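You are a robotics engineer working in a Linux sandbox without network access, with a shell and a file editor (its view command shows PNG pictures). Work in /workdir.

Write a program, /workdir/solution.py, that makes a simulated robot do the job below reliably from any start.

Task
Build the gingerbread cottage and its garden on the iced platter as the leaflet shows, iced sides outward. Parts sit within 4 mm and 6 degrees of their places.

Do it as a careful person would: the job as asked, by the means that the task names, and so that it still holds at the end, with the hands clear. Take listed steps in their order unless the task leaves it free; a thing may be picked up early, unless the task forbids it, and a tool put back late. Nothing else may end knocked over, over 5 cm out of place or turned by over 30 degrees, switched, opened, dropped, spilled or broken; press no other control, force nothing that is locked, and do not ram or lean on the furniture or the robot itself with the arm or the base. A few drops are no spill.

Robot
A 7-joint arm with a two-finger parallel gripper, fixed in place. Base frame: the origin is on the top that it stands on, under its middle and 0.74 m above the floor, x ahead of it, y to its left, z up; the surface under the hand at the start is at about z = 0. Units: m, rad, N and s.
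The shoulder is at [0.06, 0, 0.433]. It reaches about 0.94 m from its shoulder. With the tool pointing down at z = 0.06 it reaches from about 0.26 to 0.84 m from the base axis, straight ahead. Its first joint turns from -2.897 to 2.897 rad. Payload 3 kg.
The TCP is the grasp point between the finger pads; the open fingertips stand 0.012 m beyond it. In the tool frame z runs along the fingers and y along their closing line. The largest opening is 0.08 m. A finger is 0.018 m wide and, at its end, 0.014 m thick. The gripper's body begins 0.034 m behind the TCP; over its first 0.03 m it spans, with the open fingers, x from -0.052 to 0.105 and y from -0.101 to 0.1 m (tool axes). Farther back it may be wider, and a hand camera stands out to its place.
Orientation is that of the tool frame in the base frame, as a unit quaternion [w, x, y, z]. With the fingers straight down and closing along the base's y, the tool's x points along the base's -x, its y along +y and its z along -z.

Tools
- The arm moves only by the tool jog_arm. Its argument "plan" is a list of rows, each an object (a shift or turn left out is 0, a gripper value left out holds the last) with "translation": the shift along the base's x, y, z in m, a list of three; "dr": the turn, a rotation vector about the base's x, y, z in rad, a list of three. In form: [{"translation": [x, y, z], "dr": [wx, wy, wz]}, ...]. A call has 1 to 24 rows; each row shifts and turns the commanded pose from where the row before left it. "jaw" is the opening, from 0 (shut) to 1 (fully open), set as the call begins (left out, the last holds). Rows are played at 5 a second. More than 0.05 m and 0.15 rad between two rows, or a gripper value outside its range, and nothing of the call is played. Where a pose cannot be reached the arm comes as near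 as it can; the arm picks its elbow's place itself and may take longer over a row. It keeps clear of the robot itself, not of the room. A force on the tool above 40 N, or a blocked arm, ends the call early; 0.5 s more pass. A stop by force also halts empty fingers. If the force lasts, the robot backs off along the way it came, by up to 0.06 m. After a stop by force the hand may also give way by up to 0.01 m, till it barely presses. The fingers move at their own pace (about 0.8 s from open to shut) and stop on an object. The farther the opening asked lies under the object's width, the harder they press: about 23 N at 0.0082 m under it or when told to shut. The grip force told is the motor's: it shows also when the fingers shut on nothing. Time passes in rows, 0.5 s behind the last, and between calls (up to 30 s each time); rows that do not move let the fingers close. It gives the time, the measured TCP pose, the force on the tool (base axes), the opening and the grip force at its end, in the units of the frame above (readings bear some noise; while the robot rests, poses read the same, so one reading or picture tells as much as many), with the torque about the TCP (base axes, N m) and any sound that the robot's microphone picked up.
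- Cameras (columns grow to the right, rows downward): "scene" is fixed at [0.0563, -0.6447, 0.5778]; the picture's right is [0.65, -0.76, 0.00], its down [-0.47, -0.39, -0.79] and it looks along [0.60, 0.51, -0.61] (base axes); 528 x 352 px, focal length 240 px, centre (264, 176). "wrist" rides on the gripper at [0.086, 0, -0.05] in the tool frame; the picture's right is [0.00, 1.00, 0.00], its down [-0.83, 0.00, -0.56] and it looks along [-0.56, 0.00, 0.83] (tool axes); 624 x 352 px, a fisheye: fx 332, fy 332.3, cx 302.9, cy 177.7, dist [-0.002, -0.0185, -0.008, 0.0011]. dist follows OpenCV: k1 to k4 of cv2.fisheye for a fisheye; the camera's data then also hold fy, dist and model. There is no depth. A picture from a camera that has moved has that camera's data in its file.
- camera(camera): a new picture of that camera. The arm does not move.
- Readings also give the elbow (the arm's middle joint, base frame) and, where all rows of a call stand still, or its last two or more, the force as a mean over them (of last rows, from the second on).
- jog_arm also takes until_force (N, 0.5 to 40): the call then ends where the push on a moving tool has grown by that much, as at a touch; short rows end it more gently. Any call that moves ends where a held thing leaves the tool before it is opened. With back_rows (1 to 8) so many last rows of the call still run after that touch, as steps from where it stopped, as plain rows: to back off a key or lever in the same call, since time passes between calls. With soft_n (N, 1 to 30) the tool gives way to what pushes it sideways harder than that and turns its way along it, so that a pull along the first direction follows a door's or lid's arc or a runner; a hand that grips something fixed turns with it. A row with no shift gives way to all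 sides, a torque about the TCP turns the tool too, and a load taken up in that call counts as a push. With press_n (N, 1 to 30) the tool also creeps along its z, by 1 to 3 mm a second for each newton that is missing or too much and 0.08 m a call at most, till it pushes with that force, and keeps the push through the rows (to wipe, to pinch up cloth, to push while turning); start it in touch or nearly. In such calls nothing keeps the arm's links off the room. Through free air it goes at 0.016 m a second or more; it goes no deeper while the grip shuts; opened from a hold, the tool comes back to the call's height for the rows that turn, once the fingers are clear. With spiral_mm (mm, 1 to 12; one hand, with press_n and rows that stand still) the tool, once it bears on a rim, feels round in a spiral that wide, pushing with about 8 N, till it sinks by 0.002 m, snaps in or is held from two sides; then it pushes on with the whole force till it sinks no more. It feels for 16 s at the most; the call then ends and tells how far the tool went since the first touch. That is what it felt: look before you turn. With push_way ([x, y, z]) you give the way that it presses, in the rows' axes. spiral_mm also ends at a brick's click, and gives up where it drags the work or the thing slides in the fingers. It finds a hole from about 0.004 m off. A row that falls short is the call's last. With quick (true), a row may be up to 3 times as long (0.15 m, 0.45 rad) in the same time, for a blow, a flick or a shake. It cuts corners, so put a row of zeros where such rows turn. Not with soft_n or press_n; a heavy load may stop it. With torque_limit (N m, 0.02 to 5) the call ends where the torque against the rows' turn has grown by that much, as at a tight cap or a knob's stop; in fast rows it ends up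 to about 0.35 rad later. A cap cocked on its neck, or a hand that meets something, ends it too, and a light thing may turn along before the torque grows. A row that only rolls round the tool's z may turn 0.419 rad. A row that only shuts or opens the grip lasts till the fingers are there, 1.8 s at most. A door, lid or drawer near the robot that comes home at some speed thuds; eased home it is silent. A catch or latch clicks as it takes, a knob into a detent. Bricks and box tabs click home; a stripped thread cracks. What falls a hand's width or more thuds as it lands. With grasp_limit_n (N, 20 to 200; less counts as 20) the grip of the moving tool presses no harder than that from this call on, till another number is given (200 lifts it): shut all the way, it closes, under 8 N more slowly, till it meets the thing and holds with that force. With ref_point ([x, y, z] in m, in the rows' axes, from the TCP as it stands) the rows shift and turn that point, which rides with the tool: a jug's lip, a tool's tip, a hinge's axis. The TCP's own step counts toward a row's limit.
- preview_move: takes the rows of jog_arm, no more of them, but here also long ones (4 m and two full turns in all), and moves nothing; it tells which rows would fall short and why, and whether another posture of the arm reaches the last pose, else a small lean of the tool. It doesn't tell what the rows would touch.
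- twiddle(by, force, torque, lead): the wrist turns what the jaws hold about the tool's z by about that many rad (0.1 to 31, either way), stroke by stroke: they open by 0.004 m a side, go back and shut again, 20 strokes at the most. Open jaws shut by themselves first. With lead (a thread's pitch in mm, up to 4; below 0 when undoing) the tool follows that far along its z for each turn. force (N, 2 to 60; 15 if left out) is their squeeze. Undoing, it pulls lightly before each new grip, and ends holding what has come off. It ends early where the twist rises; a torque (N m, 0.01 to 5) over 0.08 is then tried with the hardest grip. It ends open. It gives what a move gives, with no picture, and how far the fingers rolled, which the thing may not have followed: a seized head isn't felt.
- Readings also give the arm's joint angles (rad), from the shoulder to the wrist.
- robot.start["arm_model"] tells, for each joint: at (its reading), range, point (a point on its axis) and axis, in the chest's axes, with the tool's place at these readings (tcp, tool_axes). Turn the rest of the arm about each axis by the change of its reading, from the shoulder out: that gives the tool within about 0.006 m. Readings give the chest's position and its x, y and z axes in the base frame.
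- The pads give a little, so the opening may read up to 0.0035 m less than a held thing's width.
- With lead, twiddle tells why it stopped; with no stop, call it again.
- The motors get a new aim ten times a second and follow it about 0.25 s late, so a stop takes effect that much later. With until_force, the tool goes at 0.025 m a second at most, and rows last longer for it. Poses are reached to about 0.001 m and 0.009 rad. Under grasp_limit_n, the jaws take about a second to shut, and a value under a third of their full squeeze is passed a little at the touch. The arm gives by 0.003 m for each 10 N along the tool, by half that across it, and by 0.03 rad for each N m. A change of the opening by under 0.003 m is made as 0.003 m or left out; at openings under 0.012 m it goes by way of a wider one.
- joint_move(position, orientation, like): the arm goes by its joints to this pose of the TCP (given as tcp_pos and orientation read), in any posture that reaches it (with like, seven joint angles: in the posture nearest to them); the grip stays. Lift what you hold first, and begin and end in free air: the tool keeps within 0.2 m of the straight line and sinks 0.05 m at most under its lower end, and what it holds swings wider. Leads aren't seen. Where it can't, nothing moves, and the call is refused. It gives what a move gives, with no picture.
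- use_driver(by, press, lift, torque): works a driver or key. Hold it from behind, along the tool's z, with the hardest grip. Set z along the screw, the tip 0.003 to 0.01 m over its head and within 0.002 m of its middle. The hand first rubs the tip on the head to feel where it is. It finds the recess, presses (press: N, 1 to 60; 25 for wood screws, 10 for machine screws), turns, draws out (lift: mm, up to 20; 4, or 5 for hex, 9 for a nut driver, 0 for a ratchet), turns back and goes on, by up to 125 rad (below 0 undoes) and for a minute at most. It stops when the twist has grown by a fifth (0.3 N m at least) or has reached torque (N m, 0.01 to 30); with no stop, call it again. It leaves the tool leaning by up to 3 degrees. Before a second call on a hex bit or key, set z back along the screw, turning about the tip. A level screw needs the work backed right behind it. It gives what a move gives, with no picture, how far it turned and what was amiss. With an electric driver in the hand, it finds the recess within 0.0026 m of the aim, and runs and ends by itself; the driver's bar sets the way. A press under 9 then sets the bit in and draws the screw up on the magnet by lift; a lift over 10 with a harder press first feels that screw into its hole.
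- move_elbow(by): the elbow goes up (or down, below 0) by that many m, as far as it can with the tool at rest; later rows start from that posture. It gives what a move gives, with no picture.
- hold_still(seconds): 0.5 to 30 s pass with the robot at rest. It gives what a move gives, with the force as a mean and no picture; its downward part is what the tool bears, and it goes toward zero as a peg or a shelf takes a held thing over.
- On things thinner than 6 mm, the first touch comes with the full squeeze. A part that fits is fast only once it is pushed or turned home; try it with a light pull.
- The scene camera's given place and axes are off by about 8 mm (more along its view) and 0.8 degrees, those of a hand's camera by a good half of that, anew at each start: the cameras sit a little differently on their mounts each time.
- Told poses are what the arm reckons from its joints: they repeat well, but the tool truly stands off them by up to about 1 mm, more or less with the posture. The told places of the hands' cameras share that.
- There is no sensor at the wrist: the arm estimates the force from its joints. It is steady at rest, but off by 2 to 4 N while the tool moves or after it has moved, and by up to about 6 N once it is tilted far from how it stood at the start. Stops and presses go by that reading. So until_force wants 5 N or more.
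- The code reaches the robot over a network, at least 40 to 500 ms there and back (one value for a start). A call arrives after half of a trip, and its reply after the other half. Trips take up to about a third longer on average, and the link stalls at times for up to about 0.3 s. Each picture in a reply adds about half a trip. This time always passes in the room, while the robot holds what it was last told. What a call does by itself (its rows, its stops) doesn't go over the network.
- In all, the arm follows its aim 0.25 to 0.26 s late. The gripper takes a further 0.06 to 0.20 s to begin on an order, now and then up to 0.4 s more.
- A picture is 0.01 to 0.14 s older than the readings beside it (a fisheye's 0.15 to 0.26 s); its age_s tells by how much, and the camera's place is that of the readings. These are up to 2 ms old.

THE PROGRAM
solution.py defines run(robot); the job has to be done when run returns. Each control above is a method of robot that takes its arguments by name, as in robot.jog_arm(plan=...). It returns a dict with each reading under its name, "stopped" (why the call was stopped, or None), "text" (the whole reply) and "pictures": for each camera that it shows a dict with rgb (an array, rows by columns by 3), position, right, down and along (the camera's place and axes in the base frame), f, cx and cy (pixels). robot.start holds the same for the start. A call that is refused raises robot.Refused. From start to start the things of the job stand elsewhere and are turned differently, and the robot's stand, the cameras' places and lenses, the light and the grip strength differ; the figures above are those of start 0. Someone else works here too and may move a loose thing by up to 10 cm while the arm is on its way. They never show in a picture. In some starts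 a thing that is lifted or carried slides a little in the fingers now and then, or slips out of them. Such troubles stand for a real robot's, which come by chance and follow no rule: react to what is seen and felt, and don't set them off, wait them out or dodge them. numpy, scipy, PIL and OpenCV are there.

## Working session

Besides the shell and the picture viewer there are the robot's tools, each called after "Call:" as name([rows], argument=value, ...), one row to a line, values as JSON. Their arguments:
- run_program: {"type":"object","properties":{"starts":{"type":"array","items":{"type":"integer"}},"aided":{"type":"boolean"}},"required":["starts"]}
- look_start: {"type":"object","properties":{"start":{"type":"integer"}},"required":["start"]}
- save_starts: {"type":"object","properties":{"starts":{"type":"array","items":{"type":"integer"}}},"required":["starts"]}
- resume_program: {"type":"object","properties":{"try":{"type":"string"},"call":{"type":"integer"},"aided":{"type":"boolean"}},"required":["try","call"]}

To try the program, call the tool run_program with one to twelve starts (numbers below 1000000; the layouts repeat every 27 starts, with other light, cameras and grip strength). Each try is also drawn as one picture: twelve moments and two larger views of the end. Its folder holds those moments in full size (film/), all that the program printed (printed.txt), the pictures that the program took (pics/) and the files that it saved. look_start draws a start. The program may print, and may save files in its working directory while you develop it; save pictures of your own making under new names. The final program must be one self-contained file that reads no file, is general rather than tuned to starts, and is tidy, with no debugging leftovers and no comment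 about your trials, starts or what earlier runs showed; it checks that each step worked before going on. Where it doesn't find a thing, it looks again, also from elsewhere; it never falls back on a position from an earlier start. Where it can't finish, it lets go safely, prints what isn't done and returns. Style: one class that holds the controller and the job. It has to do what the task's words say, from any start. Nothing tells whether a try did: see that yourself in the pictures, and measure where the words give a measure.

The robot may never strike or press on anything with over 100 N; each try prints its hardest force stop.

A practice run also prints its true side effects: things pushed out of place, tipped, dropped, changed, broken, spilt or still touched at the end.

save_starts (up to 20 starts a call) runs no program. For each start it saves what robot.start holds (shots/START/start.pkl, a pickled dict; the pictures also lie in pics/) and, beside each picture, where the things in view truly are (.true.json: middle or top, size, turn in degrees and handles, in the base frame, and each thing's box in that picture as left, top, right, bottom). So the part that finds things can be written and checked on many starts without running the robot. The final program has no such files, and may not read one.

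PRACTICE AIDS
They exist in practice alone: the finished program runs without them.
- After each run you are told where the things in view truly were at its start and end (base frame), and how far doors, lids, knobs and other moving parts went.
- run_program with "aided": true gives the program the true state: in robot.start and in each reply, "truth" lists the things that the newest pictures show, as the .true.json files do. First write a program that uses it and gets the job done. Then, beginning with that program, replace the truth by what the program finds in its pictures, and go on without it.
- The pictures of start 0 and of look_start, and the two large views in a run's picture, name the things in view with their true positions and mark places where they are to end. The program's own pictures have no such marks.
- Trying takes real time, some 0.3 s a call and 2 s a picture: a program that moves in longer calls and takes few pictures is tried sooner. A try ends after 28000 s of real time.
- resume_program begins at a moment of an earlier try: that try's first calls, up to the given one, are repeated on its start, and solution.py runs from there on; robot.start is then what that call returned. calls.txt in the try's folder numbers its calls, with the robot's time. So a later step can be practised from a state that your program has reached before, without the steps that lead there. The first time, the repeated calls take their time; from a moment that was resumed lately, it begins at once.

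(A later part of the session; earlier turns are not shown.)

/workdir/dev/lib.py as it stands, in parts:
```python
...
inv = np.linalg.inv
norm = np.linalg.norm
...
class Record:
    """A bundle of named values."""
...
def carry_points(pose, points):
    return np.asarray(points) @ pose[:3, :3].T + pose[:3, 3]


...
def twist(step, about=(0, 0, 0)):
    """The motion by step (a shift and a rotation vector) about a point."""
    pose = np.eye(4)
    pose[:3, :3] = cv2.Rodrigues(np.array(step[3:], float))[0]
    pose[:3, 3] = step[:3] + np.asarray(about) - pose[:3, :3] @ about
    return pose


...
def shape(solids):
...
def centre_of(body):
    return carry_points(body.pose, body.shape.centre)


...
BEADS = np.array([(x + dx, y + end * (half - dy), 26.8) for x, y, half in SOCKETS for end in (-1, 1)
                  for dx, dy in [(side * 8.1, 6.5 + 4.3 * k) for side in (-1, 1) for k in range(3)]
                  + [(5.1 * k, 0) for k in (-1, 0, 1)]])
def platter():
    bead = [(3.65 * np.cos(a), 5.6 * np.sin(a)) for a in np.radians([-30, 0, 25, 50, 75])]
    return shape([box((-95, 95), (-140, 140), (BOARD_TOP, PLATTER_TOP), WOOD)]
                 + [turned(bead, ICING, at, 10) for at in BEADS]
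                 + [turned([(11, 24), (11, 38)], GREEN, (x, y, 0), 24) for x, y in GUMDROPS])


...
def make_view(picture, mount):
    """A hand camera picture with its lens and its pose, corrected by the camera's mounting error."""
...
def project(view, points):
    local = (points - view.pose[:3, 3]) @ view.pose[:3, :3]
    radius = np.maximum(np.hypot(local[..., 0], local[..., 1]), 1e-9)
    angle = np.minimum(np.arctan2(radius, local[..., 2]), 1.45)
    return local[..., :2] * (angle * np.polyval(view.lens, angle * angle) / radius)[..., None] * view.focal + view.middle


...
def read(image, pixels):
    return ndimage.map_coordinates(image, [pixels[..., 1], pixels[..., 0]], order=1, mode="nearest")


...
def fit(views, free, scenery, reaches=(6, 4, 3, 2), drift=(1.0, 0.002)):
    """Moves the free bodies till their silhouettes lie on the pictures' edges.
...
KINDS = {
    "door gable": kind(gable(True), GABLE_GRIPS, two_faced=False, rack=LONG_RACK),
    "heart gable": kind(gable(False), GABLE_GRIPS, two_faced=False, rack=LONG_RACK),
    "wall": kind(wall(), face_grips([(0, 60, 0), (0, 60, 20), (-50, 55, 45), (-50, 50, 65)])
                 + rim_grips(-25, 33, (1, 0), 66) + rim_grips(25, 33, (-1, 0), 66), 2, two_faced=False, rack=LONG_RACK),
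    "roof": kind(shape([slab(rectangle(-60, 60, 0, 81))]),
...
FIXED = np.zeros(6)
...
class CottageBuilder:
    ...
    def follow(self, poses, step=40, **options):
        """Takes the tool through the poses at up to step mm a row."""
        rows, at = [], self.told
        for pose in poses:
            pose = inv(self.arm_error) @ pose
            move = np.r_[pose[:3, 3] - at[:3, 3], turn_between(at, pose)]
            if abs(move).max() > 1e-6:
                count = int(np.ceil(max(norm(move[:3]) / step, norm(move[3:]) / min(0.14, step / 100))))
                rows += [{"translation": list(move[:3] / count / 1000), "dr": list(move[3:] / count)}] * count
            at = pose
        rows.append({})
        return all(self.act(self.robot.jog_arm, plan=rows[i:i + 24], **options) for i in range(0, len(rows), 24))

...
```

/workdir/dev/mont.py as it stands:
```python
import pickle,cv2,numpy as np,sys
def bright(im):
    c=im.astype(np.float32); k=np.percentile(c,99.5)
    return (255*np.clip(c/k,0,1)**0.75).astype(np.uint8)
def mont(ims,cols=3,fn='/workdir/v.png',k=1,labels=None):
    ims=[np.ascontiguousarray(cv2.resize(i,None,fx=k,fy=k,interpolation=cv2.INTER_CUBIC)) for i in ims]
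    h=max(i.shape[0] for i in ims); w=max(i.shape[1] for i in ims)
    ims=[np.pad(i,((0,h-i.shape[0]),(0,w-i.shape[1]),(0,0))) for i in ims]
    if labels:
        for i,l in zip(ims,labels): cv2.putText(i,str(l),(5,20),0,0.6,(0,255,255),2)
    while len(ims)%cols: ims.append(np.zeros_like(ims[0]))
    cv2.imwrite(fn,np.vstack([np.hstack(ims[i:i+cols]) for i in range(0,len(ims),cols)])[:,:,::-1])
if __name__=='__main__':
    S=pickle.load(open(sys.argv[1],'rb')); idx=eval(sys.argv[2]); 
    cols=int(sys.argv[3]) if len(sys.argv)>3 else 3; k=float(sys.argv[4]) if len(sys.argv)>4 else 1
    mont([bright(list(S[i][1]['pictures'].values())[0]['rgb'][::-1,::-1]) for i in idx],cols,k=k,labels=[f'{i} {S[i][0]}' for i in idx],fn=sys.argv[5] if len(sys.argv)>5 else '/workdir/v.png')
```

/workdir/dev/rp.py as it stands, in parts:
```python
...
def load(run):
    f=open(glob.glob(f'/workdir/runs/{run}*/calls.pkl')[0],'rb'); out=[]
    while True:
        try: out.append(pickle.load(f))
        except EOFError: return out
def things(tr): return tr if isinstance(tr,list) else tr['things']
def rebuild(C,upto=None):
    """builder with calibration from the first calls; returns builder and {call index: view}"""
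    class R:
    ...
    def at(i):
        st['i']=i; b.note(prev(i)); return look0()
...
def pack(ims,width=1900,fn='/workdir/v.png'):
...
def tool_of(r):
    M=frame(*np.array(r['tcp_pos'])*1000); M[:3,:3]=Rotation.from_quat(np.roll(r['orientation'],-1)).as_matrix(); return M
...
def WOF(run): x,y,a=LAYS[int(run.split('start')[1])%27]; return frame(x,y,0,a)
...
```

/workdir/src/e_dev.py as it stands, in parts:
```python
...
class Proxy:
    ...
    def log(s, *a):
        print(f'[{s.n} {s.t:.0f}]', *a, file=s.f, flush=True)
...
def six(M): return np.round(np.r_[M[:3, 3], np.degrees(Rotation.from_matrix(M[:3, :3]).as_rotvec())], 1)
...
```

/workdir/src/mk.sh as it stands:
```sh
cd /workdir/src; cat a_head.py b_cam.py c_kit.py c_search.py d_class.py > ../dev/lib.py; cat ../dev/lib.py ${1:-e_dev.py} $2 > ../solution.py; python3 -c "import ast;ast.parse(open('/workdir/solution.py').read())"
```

View /workdir/runs/012_start4/film.png

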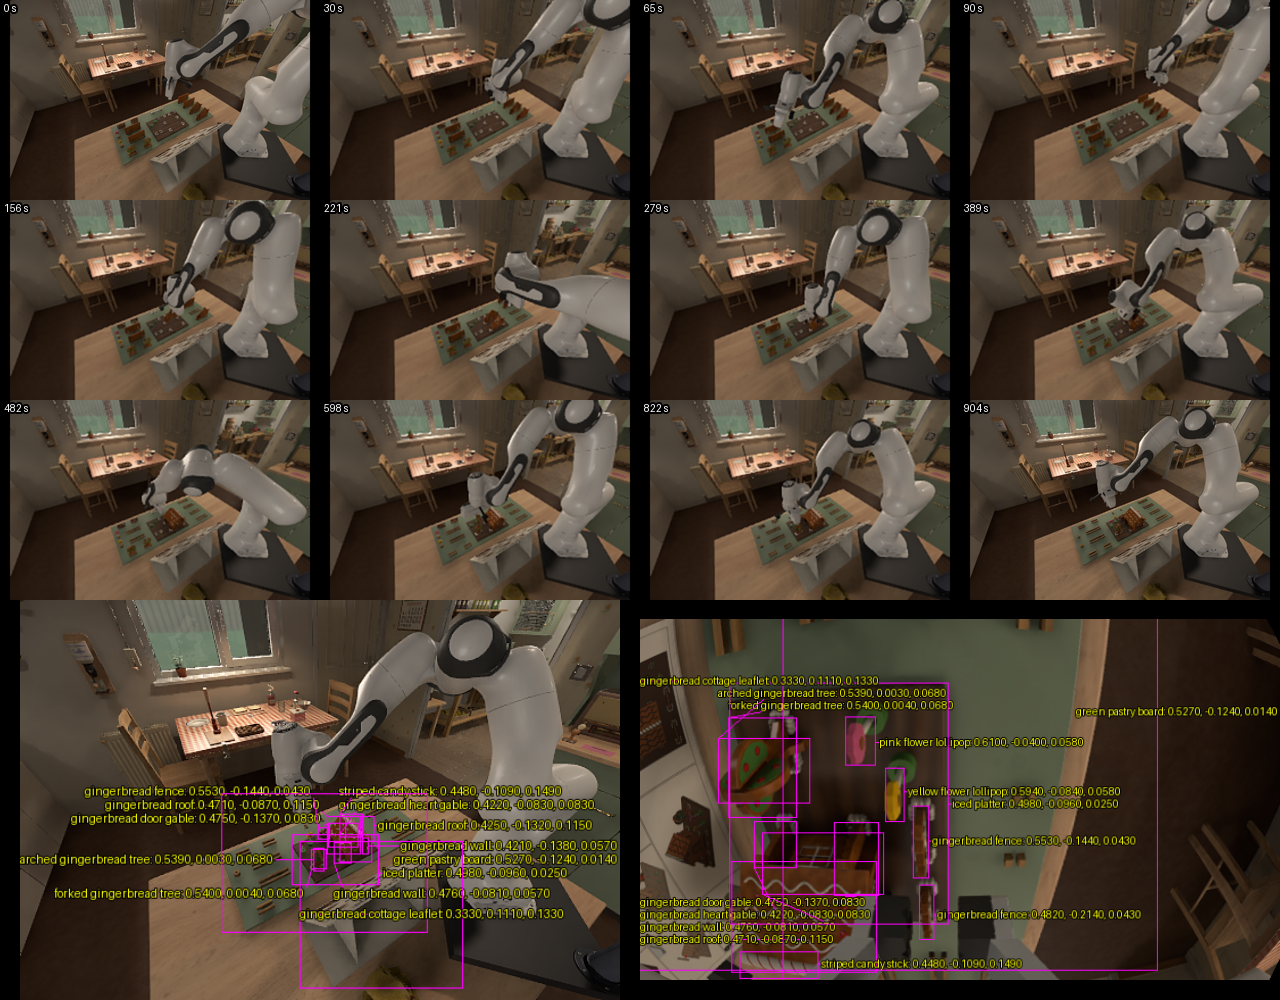

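```bash
cd /workdir; sh src/mk.sh; cd dev; cat > t13.py <<'EOF'
exec(open('rp.py').read())
C=load(sys.argv[1])
idx=[]; prev=None
for i,(n,k,r) in enumerate(C):
    if isinstance(r,str): continue
    if n=='camera':
        if op<0.015 and gf>10: idx.append(i)
    else: op=r['opening']; gf=r['gripper_force']
print(idx)
sel=[idx[int(j)] for j in sys.argv[2].split(',')]
ims=[cv2.resize(bright(C[i][2]['pictures']['wrist']['rgb'][::-1,::-1])[:,220:420],None,fx=1.6,fy=1.6,interpolation=cv2.INTER_CUBIC) for i in sel]
pack(ims,1950)
EOF
python3 t13.py 012_start4 1,3,5,7,9,11,13,15,17,19,21,23
```

```text
[78, 81, 114, 118, 150, 154, 185, 189, 219, 223, 252, 256, 286, 289, 324, 327, 351, 355, 385, 389, 415, 419, 447, 450, 484, 487, 511, 514, 538, 541]
```

View /workdir/v.png

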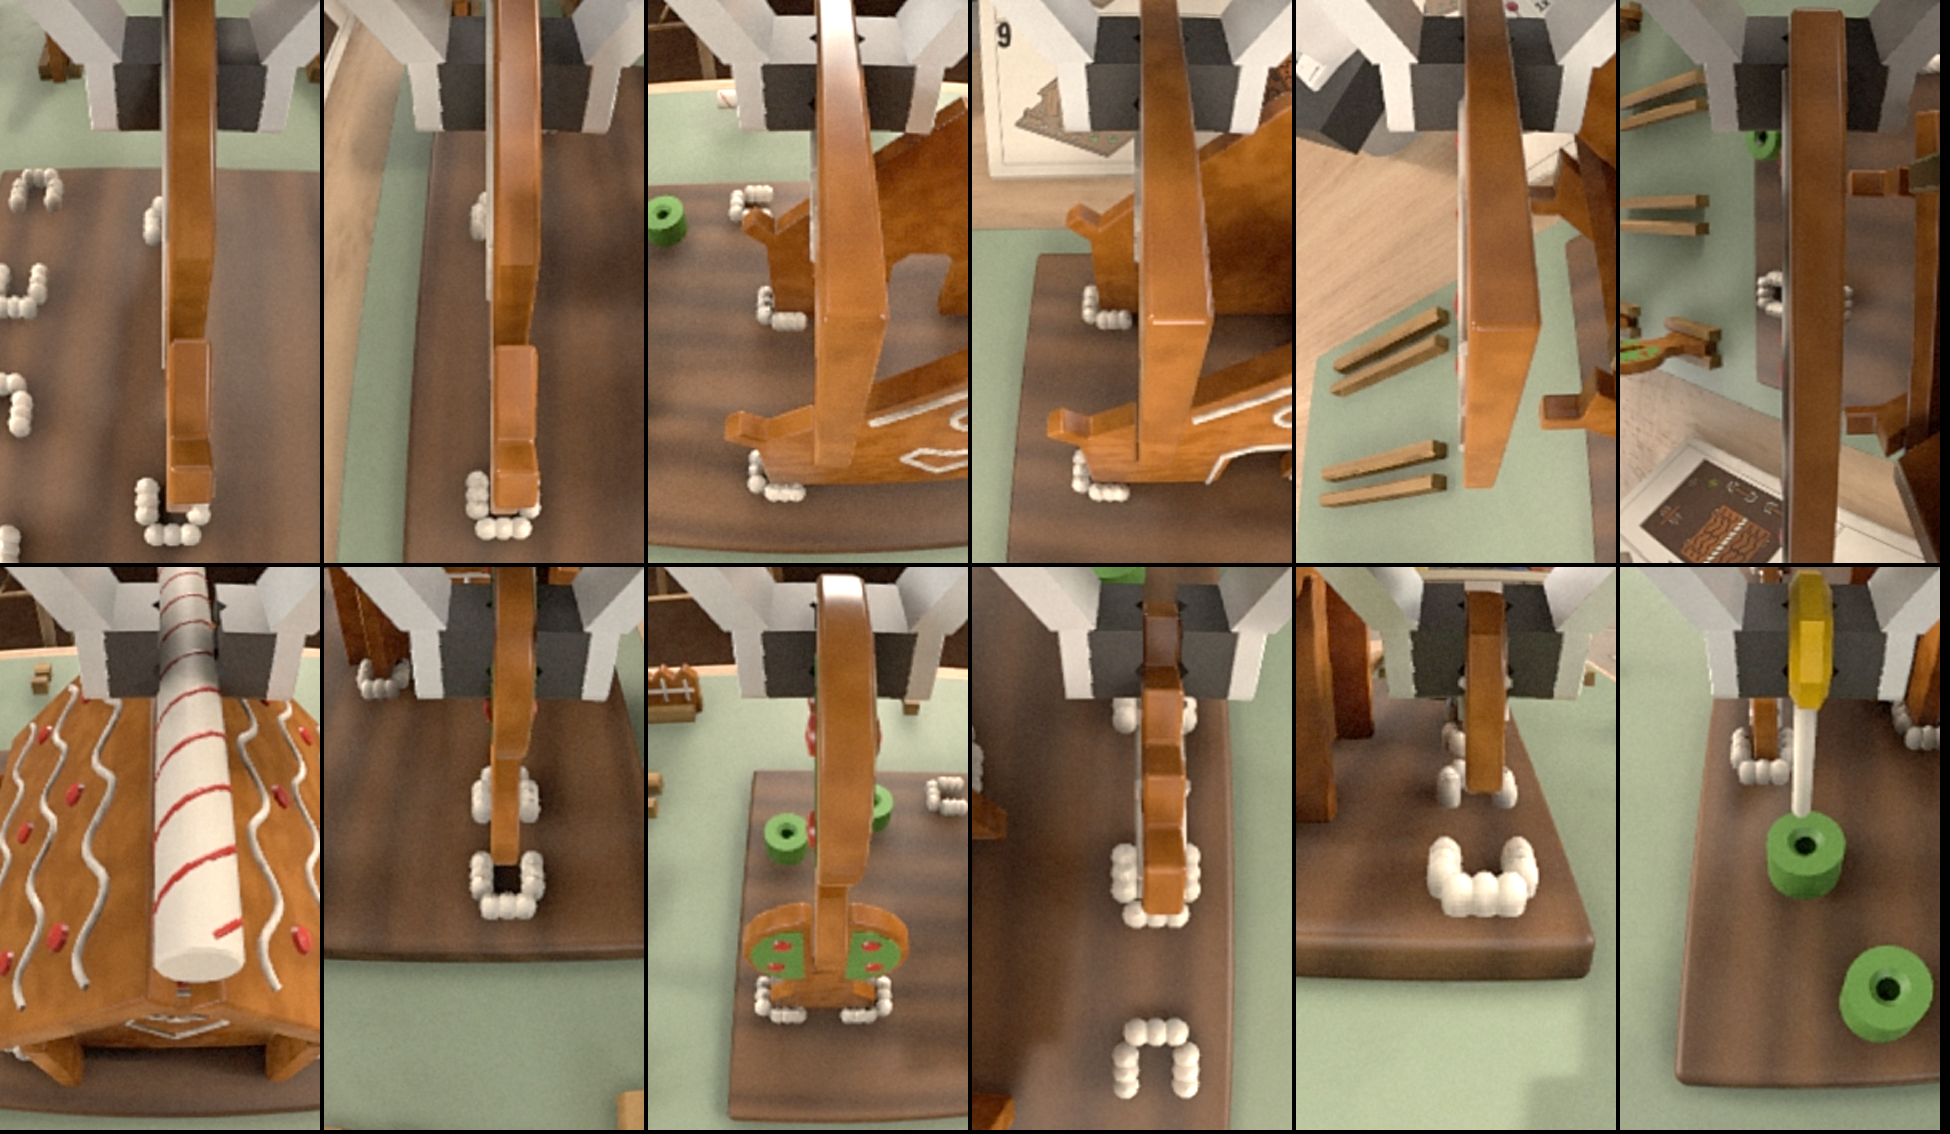

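```bash
cd /workdir/dev; cat > t14.py <<'EOF'
exec(open('rp.py').read())
import re
def plans(run):
    out=[]
    for l in open(glob.glob(f'/workdir/runs/{run}*/log.txt')[0]):
        m=re.match(r'\[(\d+) \d+\] plan (.*) grip \[(.*?)\] \[(.*?)\] \[(.*?)\] goal \[(.*?)\]',l)
        if m:
            f=lambda s:np.array(s.split(),float)
            hold=min(KINDS[m[2]].grips,key=lambda g:norm(g.pose[:3,3]-f(m[3]))+10*norm(g.pose[:3,2]-f(m[4]))+norm(g.pose[:3,1]-f(m[5])))
            out.append((int(m[1]),m[2],hold,f(m[6])))
    return out
def held_views(C):
    idx=[]
    for i,(n,k,r) in enumerate(C):
        if isinstance(r,str): continue
        if n=='camera':
            if op<0.015 and gf>10: idx.append(i)
        else: op=r['opening']; gf=r['gripper_force']
    return idx
if __name__=='__main__':
  for run in sys.argv[1:]:
    C=load(run); b=rebuild(C); P=plans(run); print(run,six(b.mount)); W=WOF(run)
    for i in held_views(C):
        n,name,hold,goal=[p for p in P if p[0]<i][-1]
        if name in('roof','candy stick') or 'lolli' in name: continue
        v=b.at(i); part=Record(shape=KINDS[name].shape,pose=b.told@inv(hold.pose)); P0=part.pose.copy()
        first=i==min(j for j in held_views(C) if j>n)
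        fit([v],[(part,[1,4,0.1,0.001,0.01,0.01])],b.furniture,(10,8,5,3,2,2),(0,0))
        d=inv(b.told)@part.pose@hold.pose
        j=i
        while C[j][0]=='camera': j-=1
        tr=min((t for t in things(C[j][2]['truth']) if all(w in t['name'] for w in name.split())),key=lambda t:norm(np.array(t['centre'])*1000-centre_of(part)))
        te=(np.array(tr['centre'])*1000-carry_points(P0,part.shape.centre))@b.told[:3,:3]
        a=''
        if not first:
            fit([v],[(b.platter,FIXED)],b.furniture[1:]+[part],(6,4,3,2)); e=v.pose@inv(v.told@b.mount)
            c=carry_points(b.platter.pose,goal[:3]); a=f'reg {np.round((carry_points(e,c)-c)@b.told[:3,:3],1)} {b.platter.matched}'
        print(i,name,'F' if first else 'P','inhand',six(d),round(part.share,2),'true-told',np.round(te,1),a)
EOF
python3 t14.py 013_start9 013_start10 013_start12 013_start6 2>&1 | cut -c1-170; grep -h STOP ../runs/013_start{9,10,12,6}/log.txt | cut -c1-40 | tr '\n' ' '
```

```text
013_start9 [-2.2 -0.8  2.4  0.   0.2  0.3]
74 door gable F inhand [-0.4 -0.4  0.  -0.2  0.  -0. ] 0.18 true-told [-1.3  0.2 -0.5] 
77 door gable P inhand [-3.6 -0.7  0.  -0.1  0.   0.2] 0.65 true-told [-1.  -0.7 -0.8] reg [-0.2  0.3  0.3] 304
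110 heart gable F inhand [-0.4 -0.4  0.  -0.  -0.  -0.2] 0.23 true-told [-1.5 -0.1 -1.2] 
114 heart gable P inhand [-2.4  0.6  0.   0.   0.  -0. ] 0.67 true-told [-1.3  0.8 -1.2] reg [ 0.3 -0.1  0.3] 197
121 heart gable P inhand [-2.5  0.8  0.  -0.  -0.   0. ] 0.64 true-told [-0.5  0.3 -1.4] reg [ 0.3 -0.2  0.3] 202
128 heart gable P inhand [-5.6  0.4 -0.   0.2 -0.   0. ] 0.75 true-told [-1.1 -0.2 -1.2] reg [0.2 0.  0.3] 178
135 heart gable P inhand [-2.1  0.6  0.  -0.   0.  -0. ] 0.66 true-told [-1.   0.2 -0.7] reg [ 0.2 -0.3  0.2] 185
013_start10 [ 3.2 -5.2  8.1 -0.1 -0.1 -0. ]
77 door gable F inhand [ 0.4  0.  -0.  -0.  -0.   0.1] 0.25 true-told [ 0.  -0.6  0.1] 
80 door gable P inhand [-4.  -0.8  0.  -0.4 -0.   0.2] 0.47 true-told [ 0.  -0.4 -0.7] reg [ 0.1  0.2 -0.1] 326
106 heart gable F inhand [-0.9 -0.2 -0.   0.2  0.  -0.2] 0.23 true-told [-1.2 -0.  -0. ] 
110 heart gable P inhand [-3.1  0.4 -0.   0.1  0.  -0.1] 0.32 true-told [-1.9  0.4 -0.8] reg [0.1 0.1 0.1] 185
117 heart gable P inhand [-3.4  0.2 -0.   0.1  0.  -0.1] 0.35 true-told [-2.   0.8 -0.8] reg [0.3 0.2 0.1] 192
124 heart gable P inhand [-9.5  0.   0.   0.6 -0.  -0.3] 0.42 true-told [-2.3  0.4 -0.2] reg [ 0.1 -0.   0. ] 203
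130 heart gable P inhand [-9.9 -0.2 -0.   0.3 -0.  -0.2] 0.5 true-told [-2.5  0.9 -0.3] reg [ 0.3 -0.1  0. ] 221
013_start12 [ 0.3 -0.1  0.5  0.1 -0.3 -0.1]
78 door gable F inhand [-2.  -0.2  0.   0.  -0.  -0.1] 0.18 true-told [-0.1  0.2 -1.2] 
81 door gable P inhand [-2.9  0.1  0.   0.   0.  -0. ] 0.57 true-told [ 0.1  0.9 -1.3] reg [-0.1  0.2 -0.1] 399
114 heart gable F inhand [-1.   0.   0.   0.1  0.  -0.1] 0.14 true-told [-0.8  0.7 -1.3] 
118 heart gable P inhand [-6.4 -0.6  0.  -0.1 -0.   0.1] 0.75 true-told [-1.7  0.6 -1.5] reg [-0.3  0.4  0. ] 280
125 heart gable P inhand [-6.5 -0.8  0.  -0.1 -0.   0.1] 0.79 true-told [-1.7 -0.2 -1.1] reg [-0.3  0.4 -0.5] 286
132 heart gable P inhand [-6.2 -0.6  0.  -0.2 -0.   0.2] 0.86 true-told [-2.1  0.2 -1.2] reg [-0.   0.5 -0.3] 294
166 wall F inhand [-0.6 -1.8  0.  -0.4 -0.   0. ] 0.23 true-told [-1.3  0.2 -0.2] 
170 wall P inhand [-2.8  0.2  0.  -0.2 -0.   0.3] 0.29 true-told [-1.6  0.2 -0. ] reg [-0.4 -0.1  0. ] 343
177 wall P inhand [-2.7  0.1 -0.  -0.2 -0.   0.3] 0.34 true-told [-0.   0.7 -1.2] reg [-0.1 -0.1  0. ] 349
184 wall P inhand [-2.6  0.2  0.  -0.2  0.   0.1] 0.32 true-told [ 0.4  0.  -1.3] reg [-0.2 -0.   0.1] 329
191 wall P inhand [ 3.3  0.2  0.   0.1  0.  -0.6] 0.17 true-told [-3.6  0.6 -2.5] reg [-0.2 -0.  -0.2] 331
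013_start6 [-0.8  4.3  4.2  0.  -0.1 -0.1]
78 door gable F inhand [ 0.8 -0.4  0.  -0.2 -0.   0.1] 0.13 true-told [ 0.8  0.4 -2.2] 
81 door gable P inhand [ 0.5 -0.4  0.  -0.4 -0.   0.1] 0.39 true-told [ 0.3  0.  -2.5] reg [-0.  -0.5  0.1] 390
114 heart gable F inhand [-0.5 -0.6  0.  -0.2  0.   0.1] 0.13 true-told [-0.3 -0.1 -1. ] 
118 heart gable P inhand [-1.7 -0.2  0.  -0.7 -0.   0.3] 0.49 true-told [-1.4  0.5 -0.9] reg [-0.6  0.5  0.4] 218
152 wall F inhand [ 2.5  1.2  0.   0.1 -0.   0. ] 0.26 true-told [-1.2  0.1 -0.6] 
156 wall P inhand [ 0.5  0.1  0.  -0.  -0.  -0.1] 0.21 true-told [-1.   0.1 -0.1] reg [ 0.  -0.3 -0.1] 310
187 wall F inhand [-0.9  0.6 -0.   0.2 -0.   0.4] 0.22 true-told [-0.4 -0.1 -0.9] 
191 wall P inhand [-4.4  0.4  0.   0.5 -0.  -0.8] 0.34 true-told [-0.4  0.2 -0.2] reg [-0.5  0.7 -0.4] 224
323 forked tree F inhand [-0.5  0.   0.  -0.  -0.   0.1] 0.11 true-told [-0.4 -0.4 -2.5] 
326 forked tree P inhand [-2.4  0.5  0.   0.2  0.   0.1] 0.69 true-told [-0.9  0.1 -1.6] reg [-0.7  0.4  0.3] 376
333 forked tree P inhand [-2.2  0.3 -0.   0.1  0.   0.1] 0.64 true-told [-0.5 -0.2 -2.2] reg [-0.6  0.3  0.2] 381
340 forked tree P inhand [-2.4  0.2 -0.   0.   0.   0. ] 0.69 true-told [-0.5  0.2 -1.7] reg [-0.6  0.4  0.2] 384
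347 forked tree P inhand [-2.2  0.2  0.   0.1  0.   0.1] 0.72 true-told [-0.6 -0.5 -1.8] reg [-0.5  0.4  0.3] 378
376 arched tree F inhand [ 2.6  0.5  0.  -0.  -0.  -0.1] 0.22 true-told [-0.1 -0.4 -2.1] 
380 arched tree P inhand [-3.9  0.7  0.  -0.5 -0.   0.1] 0.43 true-told [ 0.1  0.4 -1.7] reg [-0.4 -0.1 -0.5] 231
[119 194] STOP jog_arm stopped in row 7: [126 201] STOP jog_arm stopped in row 7: [133 209] STOP jog_arm stopped in row 7: [140 216] STOP jog_arm stopped in row 6: [115 188] STOP jog_arm stopped in row 6: [122 195] STOP jog_arm stopped in row 7: [128 201] STOP jog_arm stopped in row 6: [135 208] STOP jog_arm stopped in row 7: [123 202] STOP jog_arm stopped in row 7: [130 210] STOP jog_arm stopped in row 7: [175 279] STOP jog_arm stopped in row 20 [182 291] STOP jog_arm stopped in row 21 [189 303] STOP jog_arm stopped in row 23 [196 314] STOP jog_arm stopped in row 16 [229 390] STOP jog_arm stopped in row 3: [331 546] STOP jog_arm stopped in row 7: [338 554] STOP jog_arm stopped in row 7: [345 561] STOP jog_arm stopped in row 6: 
```

```bash
cd /workdir/dev; cat > t15.py <<'EOF'
__name__='x'
exec(open('t14.py').read())
ims=[]
for run,idx in (('013_start9',(74,77,110,114)),('013_start10',(77,80,106,110)),('013_start12',(78,81,114,118)),('012_start4',(78,81,114,118))):
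    C=load(run); b=rebuild(C); P=plans(run)
    for i in idx:
        n,name,hold,goal=[p for p in P if p[0]<i][-1]
        v=b.at(i); T=b.told@inv(hold.pose); k=5
        im=cv2.resize(bright(v.rgb),None,fx=k,fy=k,interpolation=cv2.INTER_CUBIC)
        s=np.sign((inv(T)@v.pose)[1,3])
        for y,z in ((44.7,73.3),(57,61),(65,66.6),(70.3,61.3),(62,0),(35.3,82.7)):
            for x in (-5.5,-4.5,4.5,5.5):
                p=project(v,carry_points(T,[x,s*y,z])); cv2.circle(im,tuple(np.round((p+.5)*k-.5).astype(int)),2,(0,255,255) if z else (255,0,0),-1)
        c=project(v,carry_points(T,[0,s*65,66])).astype(int)
        ims.append(im[max(0,(c[1]-50))*k:(c[1]+100)*k,(c[0]-23)*k:(c[0]+23)*k][::-1,::-1])
pack(ims,1900)
EOF
python3 t15.py
```

```text
(no output)
```

View /workdir/v.png

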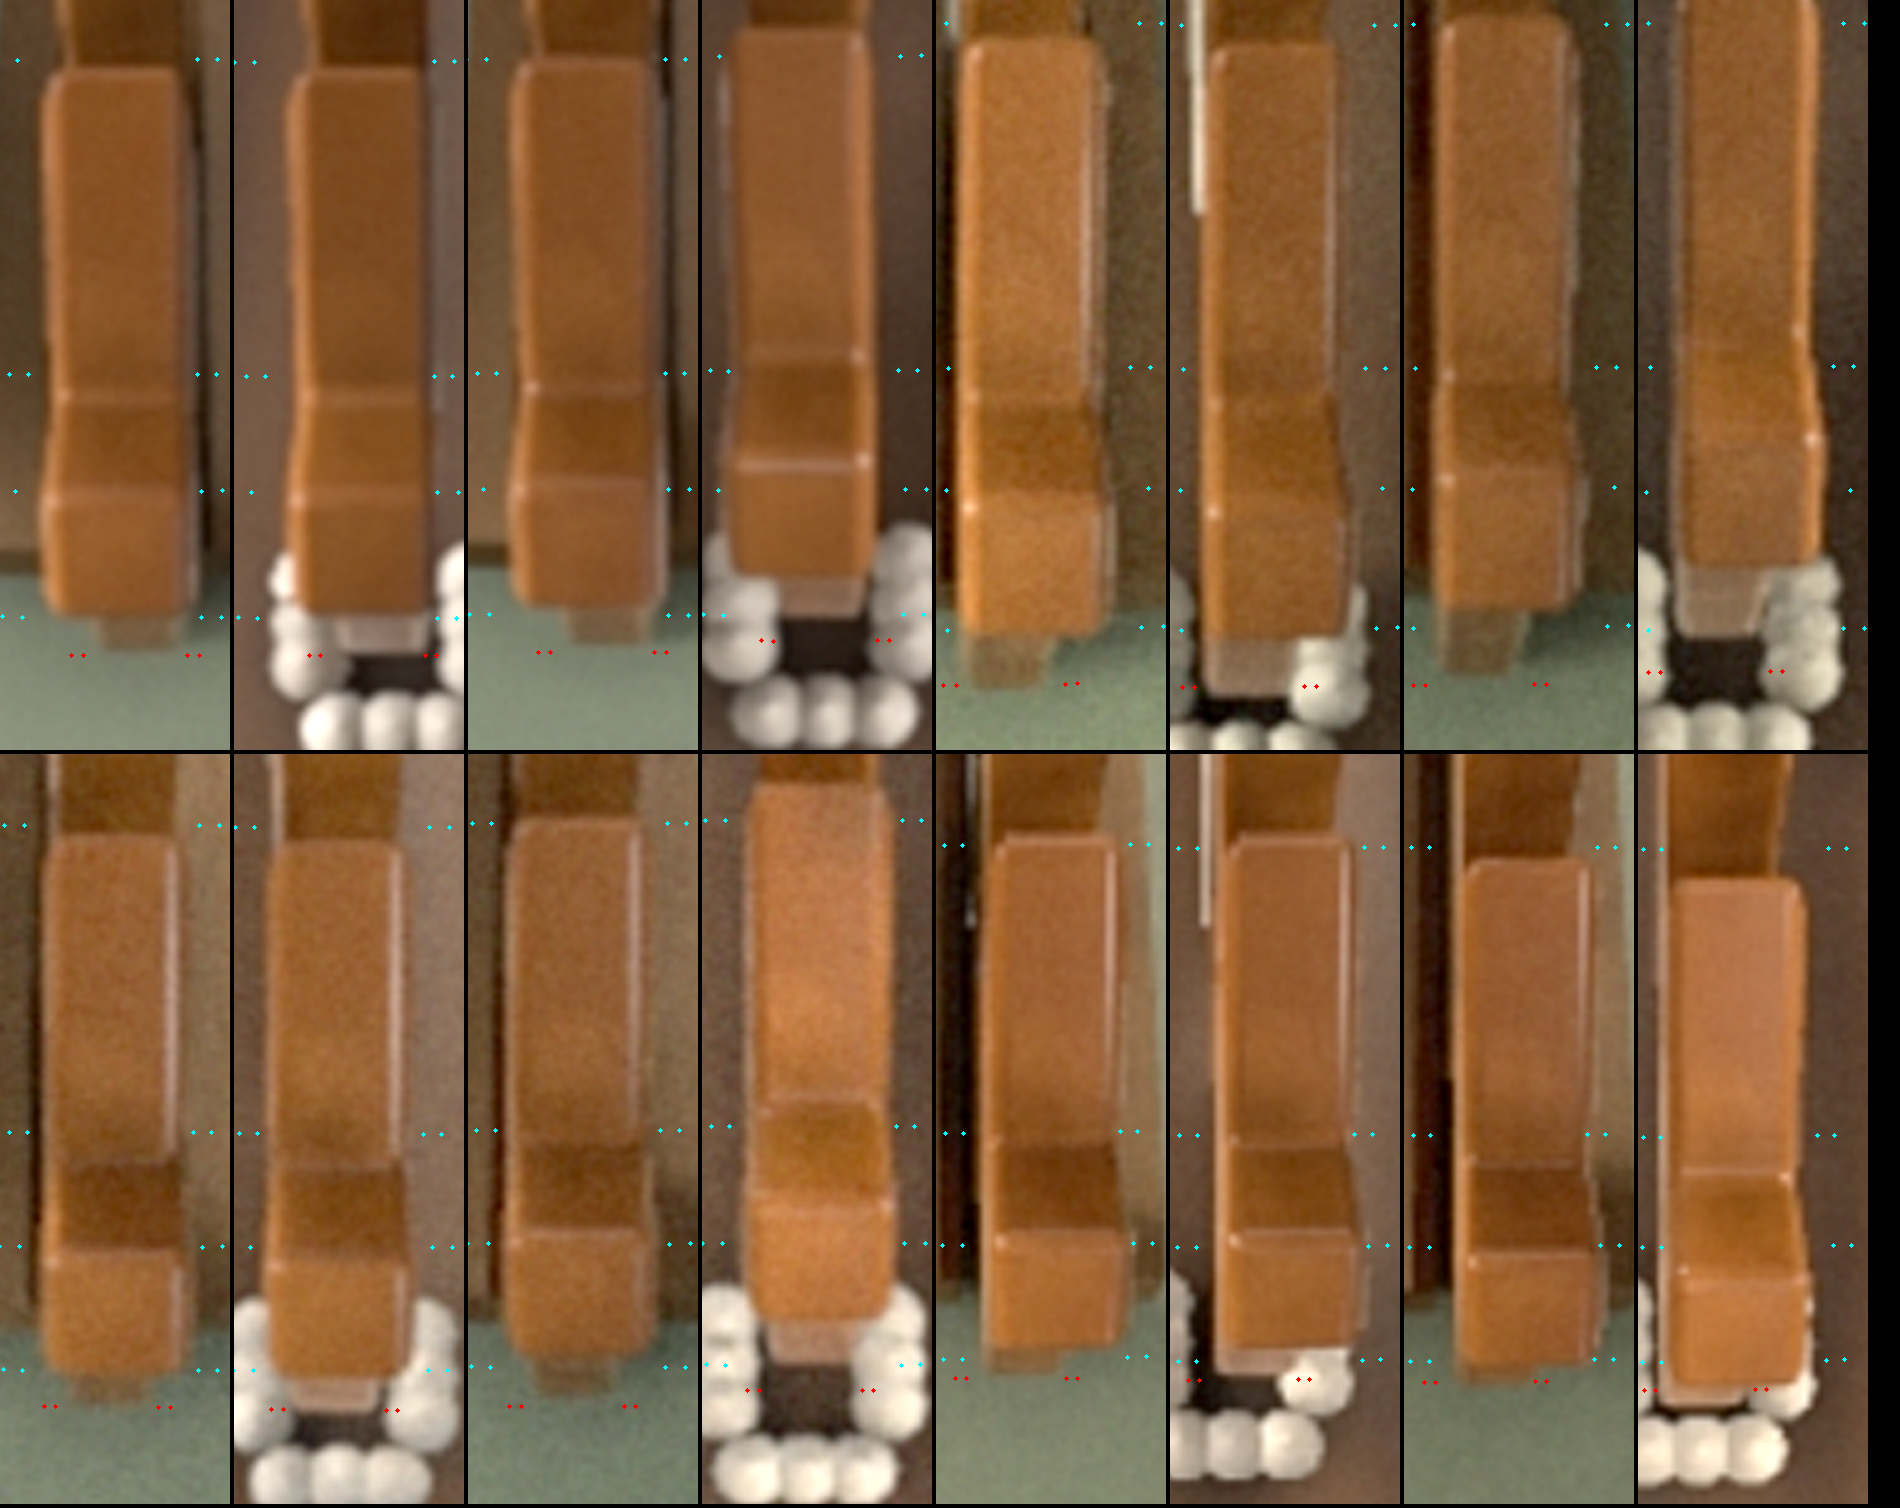

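```bash
cd /workdir/dev; cat > t16.py <<'EOF'
exec(open('rp.py').read())
for run,idx in (('013_start10',(77,80,106,110)),('013_start12',(78,81,114,118)),):
    C=load(run)
    for i,(n,k,r) in enumerate(C[:200]):
        if isinstance(r,str): continue
        if n=='camera':
            v=make_view(r['pictures']['wrist'],np.eye(4)); d=inv(T)@v.told
            if i in idx or i%4==0: print(i,np.round(d[:3,3],2),np.round(np.degrees(Rotation.from_matrix(d[:3,:3]).as_euler('XYZ')),2),'yaw',round(np.degrees(np.arctan2(T[1,0],T[0,0]))),r['pictures']['wrist'].get('age_s'),[k for k in r if k not in('pictures','text','truth')] if i==idx[0] else '',v.focal,v.middle)
        else: T=tool_of(r)
EOF
python3 t16.py
```

```text
4 [ 85.64   0.82 -49.7 ] [ -0.03 -34.24  89.99] yaw -170 0.184  [332.  332.3] [302.9 177.7]
20 [ 85.35  -0.08 -49.61] [ -0.02 -34.26  90.05] yaw -90 0.185  [332.  332.3] [302.9 177.7]
24 [ 86.38  -0.93 -49.68] [  0.08 -34.19  90.03] yaw 0 0.205  [332.  332.3] [302.9 177.7]
28 [ 86.47  -1.04 -49.87] [  0.04 -34.26  90.03] yaw 0 0.201  [332.  332.3] [302.9 177.7]
32 [ 85.47   0.37 -50.29] [  0.01 -34.23  90.02] yaw -101 0.177  [332.  332.3] [302.9 177.7]
44 [ 86.67   0.08 -49.53] [  0.01 -34.18  89.96] yaw 90 0.189  [332.  332.3] [302.9 177.7]
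56 [ 85.95   1.25 -50.34] [ -0.01 -34.23  90.04] yaw 168 0.191  [332.  332.3] [302.9 177.7]
64 [ 86.36  -1.13 -50.07] [  0.08 -34.19  90.09] yaw 0 0.183  [332.  332.3] [302.9 177.7]
77 [ 86.9    0.36 -49.6 ] [  0.   -34.19  90.07] yaw 90 0.177 ['stopped', 'taken'] [332.  332.3] [302.9 177.7]
80 [ 87.1   -0.04 -49.7 ] [  0.02 -34.16  90.07] yaw 90 0.19  [332.  332.3] [302.9 177.7]
106 [ 87.17   0.09 -49.88] [  0.01 -34.13  90.04] yaw 90 0.194  [332.  332.3] [302.9 177.7]
110 [ 85.48   0.   -49.92] [  0.06 -34.35  89.99] yaw -90 0.197  [332.  332.3] [302.9 177.7]
124 [ 85.4    0.02 -49.8 ] [  0.   -34.31  89.99] yaw -90 0.182  [332.  332.3] [302.9 177.7]
12 [ 87.26  -0.12 -50.  ] [ -0.01 -34.19  89.88] yaw 45 0.157  [332.  332.3] [302.9 177.7]
68 [ 87.16  -0.12 -48.43] [ -0.04 -34.22  89.9 ] yaw 45 0.18  [332.  332.3] [302.9 177.7]
78 [ 86.77   0.05 -49.61] [ -0.05 -34.11  89.88] yaw 45 0.179 ['stopped', 'taken'] [332.  332.3] [302.9 177.7]
81 [ 87.16   0.4  -49.78] [ -0.03 -34.18  89.88] yaw 45 0.173  [332.  332.3] [302.9 177.7]
88 [ 86.81   0.33 -49.98] [  0.01 -34.19  89.89] yaw 45 0.183  [332.  332.3] [302.9 177.7]
114 [ 87.09   0.33 -49.68] [ -0.01 -34.21  89.91] yaw 45 0.154  [332.  332.3] [302.9 177.7]
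118 [ 85.38  -0.01 -49.99] [ -0.07 -34.21  90.  ] yaw -135 0.179  [332.  332.3] [302.9 177.7]
132 [ 85.43  -0.04 -49.42] [ -0.15 -34.34  89.89] yaw -135 0.161  [332.  332.3] [302.9 177.7]
148 [ 85.64  -0.4  -49.22] [ -0.15 -34.3   89.78] yaw -135 0.183  [332.  332.3] [302.9 177.7]
184 [ 85.94   0.83 -49.96] [ -0.1  -34.13  89.94] yaw 135 0.175  [332.  332.3] [302.9 177.7]
```

```bash
cd /workdir/dev; cat > t17.py <<'EOF'
exec(open('rp.py').read())
for run in sys.argv[1:]:
    C=load(run); b=rebuild(C); rows=[]; W=WOF(run)
    for i in b.cams[1:]:
        if len(rows)>26: break
        v=b.at(i); seen=Record(shape=b.platter.shape,pose=b.platter.pose.copy())
        if i>140 or norm(v.pose[:3,3]-b.platter.pose[:3,3])>400: continue
        pose0=v.pose.copy()
        fit([v],[(seen,[3,3,3,.01,.01,.01])],[],(4,3,2,2),(0,0))
        if seen.matched>250: rows.append((i,v.told,b.told.copy(),carry_points(inv(v.pose)@seen.pose,BEADS[::7]),b.joints.copy()))
    for name,k in(('camera',1),('tool',2)):
        K0=np.eye(4) if k==1 else inv(b.camera_to_tool)
        def mis(x): return np.concatenate([(carry_points(r[k]@K0@twist(x[:6]),r[3])-carry_points(W@twist(x[6:]),BEADS[::7])).ravel() for r in rows])
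        s=least_squares(mis,np.zeros(12),x_scale=np.repeat([1,.005,1,.005],3)); res=s.fun.reshape(len(rows),-1,3).mean(1)
        print(run,len(rows),name,'rms',res.std(0).round(2),'world',s.x[6:9].round(1),np.degrees(s.x[9:]).round(2),'K',six(inv(inv(b.camera_to_tool))@K0@twist(s.x[:6])) if k==2 else six(twist(s.x[:6])))
    # base-frame offset
    A=[];B=[]
    for i in b.cams:
        v=make_view(C[i][2]['pictures']['wrist'],np.eye(4)); j=i
        while C[j][0]=='camera' or isinstance(C[j][2],str): j-=1
        T=tool_of(C[j][2]); A.append(np.c_[T[:3,:3],np.eye(3)]); B.append(v.told[:3,3]-T[:3,3])
    x=np.linalg.lstsq(np.concatenate(A),np.concatenate(B),rcond=None)[0]; print('   K,offset',x.round(2),'rms',(np.array(A)@x-B).std(0).round(2),len(A))
    v=make_view(C[0][2]['pictures']['wrist'],np.eye(4)); print('   start',six(inv(tool_of(C[0][2]))@v.told))
EOF
python3 t17.py 013_start9 013_start10 013_start12 013_start3 012_start4
```

```text
013_start9 9 camera rms [0.14 0.16 0.38] world [-0.1  1.3 -1.5] [ 0.05 -0.21 -0.09] K [-1.3 -1.3  3.5  0.  -0.   0.5]
013_start9 9 tool rms [0.3  0.22 0.42] world [ 0.4  0.6 -0.2] [ 0.05 -0.17 -0.04] K [-2.1 -0.2  3.1  0.   0.   0.5]
   K,offset [ 86.2    0.03 -50.71  -0.73   0.64  -1.01] rms [0.16 0.13 0.19] 29
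   start [ 86.8   0.7 -50.  -26.8 -26.8  87.2]
013_start10 10 camera rms [0.18 0.21 0.22] world [ 0.9  1.  -0.6] [ 0.03 -0.15 -0.01] K [ 3.7 -6.   8.6 -0.2 -0.2 -0. ]
013_start10 10 tool rms [0.25 0.27 0.26] world [ 0.7 -0.2  0.2] [-0.02 -0.14  0.03] K [ 3.2 -5.8  7.8 -0.3 -0.2 -0.1]
   K,offset [ 86.22   0.03 -50.45   0.12   0.89  -0.67] rms [0.15 0.13 0.15] 29
   start [ 86.    0.5 -49.6 -26.9 -26.8  87.1]
013_start12 13 camera rms [0.14 0.28 0.23] world [ 0.2  0.5 -1.2] [ 0.04 -0.   -0.13] K [ 1.6 -0.6  1.5  0.1 -0.6 -0.1]
013_start12 13 tool rms [0.18 0.31 0.28] world [ 0.3 -0.4 -0.4] [ 0.   -0.06 -0.18] K [ 1.1 -0.7  0.4  0.1 -0.7 -0. ]
   K,offset [ 86.17   0.02 -50.47   0.68   0.49  -0.74] rms [0.15 0.2  0.28] 37
   start [ 85.5   0.5 -49.8 -26.9 -26.7  87. ]
013_start3 12 camera rms [0.24 0.15 0.36] world [-0.1  0.1 -0.4] [ 0.08 -0.16 -0.05] K [-5.3 -2.5  3.7 -0.2 -0.   0.3]
013_start3 12 tool rms [0.21 0.15 0.23] world [0.4 0.  0.4] [ 0.04 -0.11 -0.05] K [-4.5 -1.4  3.1 -0.1 -0.2  0.3]
   K,offset [ 86.16   0.01 -50.53  -0.68  -0.16  -0.59] rms [0.18 0.19 0.26] 94
   start [ 86.7  -0.5 -49.8 -26.9 -26.8  87. ]
012_start4 12 camera rms [0.37 0.53 0.75] world [ 0.1 -0.9 -0.9] [-0.1  -0.2  -0.03] K [ 4.9  2.4 -3.1  0.1  0.2  0.1]
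012_start4 12 tool rms [0.36 0.49 0.71] world [ 0.8 -0.4 -0.1] [-0.08 -0.19  0.  ] K [ 4.4  3.5 -3.2  0.   0.3  0.1]
   K,offset [ 86.19   0.02 -50.41  -0.74   0.25  -0.59] rms [0.19 0.17 0.18] 106
   start [ 87.    0.4 -49.9 -26.7 -26.8  87.1]
```

```bash
cd /workdir/dev; cat > t18.py <<'EOF'
exec(open('rp.py').read())
for run in sys.argv[1:]:
    C=load(run); R=[]
    for i,(n,k,r) in enumerate(C):
        if isinstance(r,str): continue
        if n=='camera': R.append((i,make_view(r['pictures']['wrist'],np.eye(4)).told,T,C[i-1][0],C[i-1][1]))
        else: T=tool_of(r)
    K0=inv(R[0][2])@R[0][1]
    def mis(x): return np.concatenate([np.r_[(d:=inv(r[1])@twist(x[6:])@r[2]@K0@twist(x[:6]))[:3,3],200*Rotation.from_matrix(d[:3,:3]).as_rotvec()] for r in R])
    s=least_squares(mis,np.zeros(12),x_scale=np.repeat([1,.005,1,.005],3),loss='soft_l1',f_scale=.2); res=s.fun.reshape(-1,6)
    print(run,len(R),six(K0@twist(s.x[:6])),s.x[6:9].round(1),np.degrees(s.x[9:]).round(2),'rms',res.std(0).round(2))
    for r,e in zip(R,res):
        if norm(e[:3])>0.6: print('  ',r[0],e.round(1),r[3],[(round(1000*norm(p.get('translation',0))),round(norm(p.get('dr',0)),2)) for p in r[4].get('plan',[])][-3:])
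EOF
python3 t18.py 013_start12 013_start3 012_start4 013_start14 013_start8
```

```text
013_start12 37 [ 86.2   0.1 -50.4 -26.8 -26.8  87. ] [ 0.6  0.6 -0.4] [0.04 0.02 0.01] rms [0.19 0.23 0.23 0.15 0.14 0.17]
   3 [-0.7  0.  -0.3  0.1  0.2  0.2] jog_arm [(10, np.float64(0.09)), (23, np.float64(0.09)), (0, np.float64(0.0))]
   68 [ 0.3  0.8 -0.9  0.1 -0.  -0.1] jog_arm [(33, np.float64(0.0)), (33, np.float64(0.0)), (0, np.float64(0.0))]
   148 [ 0.3  0.6 -0.2  0.2 -0.1  0.3] jog_arm [(31, np.float64(0.0)), (31, np.float64(0.0)), (0, np.float64(0.0))]
013_start3 94 [ 86.2  -0.  -50.5 -26.8 -26.8  87. ] [-0.5 -0.  -1. ] [ 0.03 -0.04 -0.  ] rms [0.22 0.21 0.25 0.2  0.19 0.18]
   23 [ 0.1  0.6 -0.1  0.4  0.1 -0.2] jog_arm [(35, np.float64(0.0)), (35, np.float64(0.0)), (0, np.float64(0.0))]
   43 [-0.3  0.3 -0.6  0.  -0.1  0.1] jog_arm [(1, np.float64(0.0)), (0, np.float64(0.0))]
   46 [-0.6  0.2 -0.7 -0.1  0.   0.1] jog_arm [(3, np.float64(0.0)), (0, np.float64(0.0))]
   49 [ 0.   0.2 -0.6 -0.   0.1  0.3] jog_arm [(2, np.float64(0.01)), (0, np.float64(0.0))]
   66 [ 0.1  0.3 -0.6  0.4 -0.1  0.1] jog_arm [(33, np.float64(0.0)), (33, np.float64(0.0)), (0, np.float64(0.0))]
   79 [ 0.2 -0.3  0.5 -0.3 -0.   0. ] jog_arm [(14, np.float64(0.0)), (14, np.float64(0.0)), (0, np.float64(0.0))]
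   152 [ 0.2 -0.3  0.5  0.1 -0.   0.1] jog_arm [(14, np.float64(0.0)), (20, np.float64(0.0)), (0, np.float64(0.0))]
   161 [ 0.3  0.  -0.7 -0.1 -0.1 -0.1] jog_arm [(34, np.float64(0.0)), (34, np.float64(0.0)), (0, np.float64(0.0))]
   163 [ 0.3 -0.5  0.7 -0.2 -0.4 -0.2] jog_arm [(14, np.float64(0.0)), (14, np.float64(0.0)), (0, np.float64(0.0))]
   426 [ 0.5 -0.4 -0.1 -0.3 -0.3 -0.1] jog_arm [(40, np.float64(0.0)), (40, np.float64(0.0)), (0, np.float64(0.0))]
012_start4 106 [ 86.2  -0.  -50.4 -26.8 -26.8  87.1] [-0.8  0.3 -0.5] [-0.02  0.01 -0.01] rms [0.19 0.19 0.17 0.17 0.18 0.17]
   511 [-0.2  0.6  0.   0.3  0.2  0.2] jog_arm [(0, np.float64(0.0)), (0, np.float64(0.0)), (0, np.float64(0.0))]
013_start14 179 [ 86.2  -0.  -50.4 -26.8 -26.8  87.1] [-0.2 -0.6 -0.2] [ 0.02  0.04 -0.01] rms [0.23 0.21 0.22 0.24 0.22 0.21]
   164 [ 0.6  0.1  0.2 -0.2  0.1  0.5] jog_arm [(34, np.float64(0.0)), (34, np.float64(0.0)), (0, np.float64(0.0))]
   340 [ 0.6  0.6  0.4  0.  -0.1  0.1] jog_arm [(40, np.float64(0.0)), (40, np.float64(0.0)), (0, np.float64(0.0))]
   466 [ 0.4  0.3 -0.3  0.1 -0.3 -0.3] jog_arm [(14, np.float64(0.0)), (14, np.float64(0.0)), (0, np.float64(0.0))]
   520 [ 0.3 -0.7  0.  -1.7 -0.5  0. ] jog_arm [(14, np.float64(0.0)), (14, np.float64(0.0)), (0, np.float64(0.0))]
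   637 [ 0.6  0.2  0.4  0.  -0.2  0.2] jog_arm [(14, np.float64(0.0)), (14, np.float64(0.0)), (0, np.float64(0.0))]
   668 [-0.3  0.7  0.4  0.2  0.3  0.1] jog_arm [(14, np.float64(0.0)), (22, np.float64(0.0)), (0, np.float64(0.0))]
   729 [ 0.   0.6 -0.6  0.4  0.3  0.1] jog_arm [(4, np.float64(0.07)), (5, np.float64(0.07)), (0, np.float64(0.0))]
   754 [ 0.6  0.2  0.  -0.1 -0.5 -0. ] jog_arm [(14, np.float64(0.0)), (14, np.float64(0.0)), (0, np.float64(0.0))]
   839 [ 0.1 -0.4  0.7  0.   0.1  0.1] jog_arm [(14, np.float64(0.0)), (14, np.float64(0.0)), (0, np.float64(0.0))]
   867 [ 0.5  0.   0.5 -0.4 -0.2  0.1] jog_arm [(14, np.float64(0.0)), (22, np.float64(0.0)), (0, np.float64(0.0))]
013_start8 60 [ 86.8   0.  -50.1 -26.8 -26.8  87.1] [ 0.4  0.4 -0.3] [ 0.    0.02 -0.01] rms [0.16 0.18 0.14 0.19 0.15 0.15]
```

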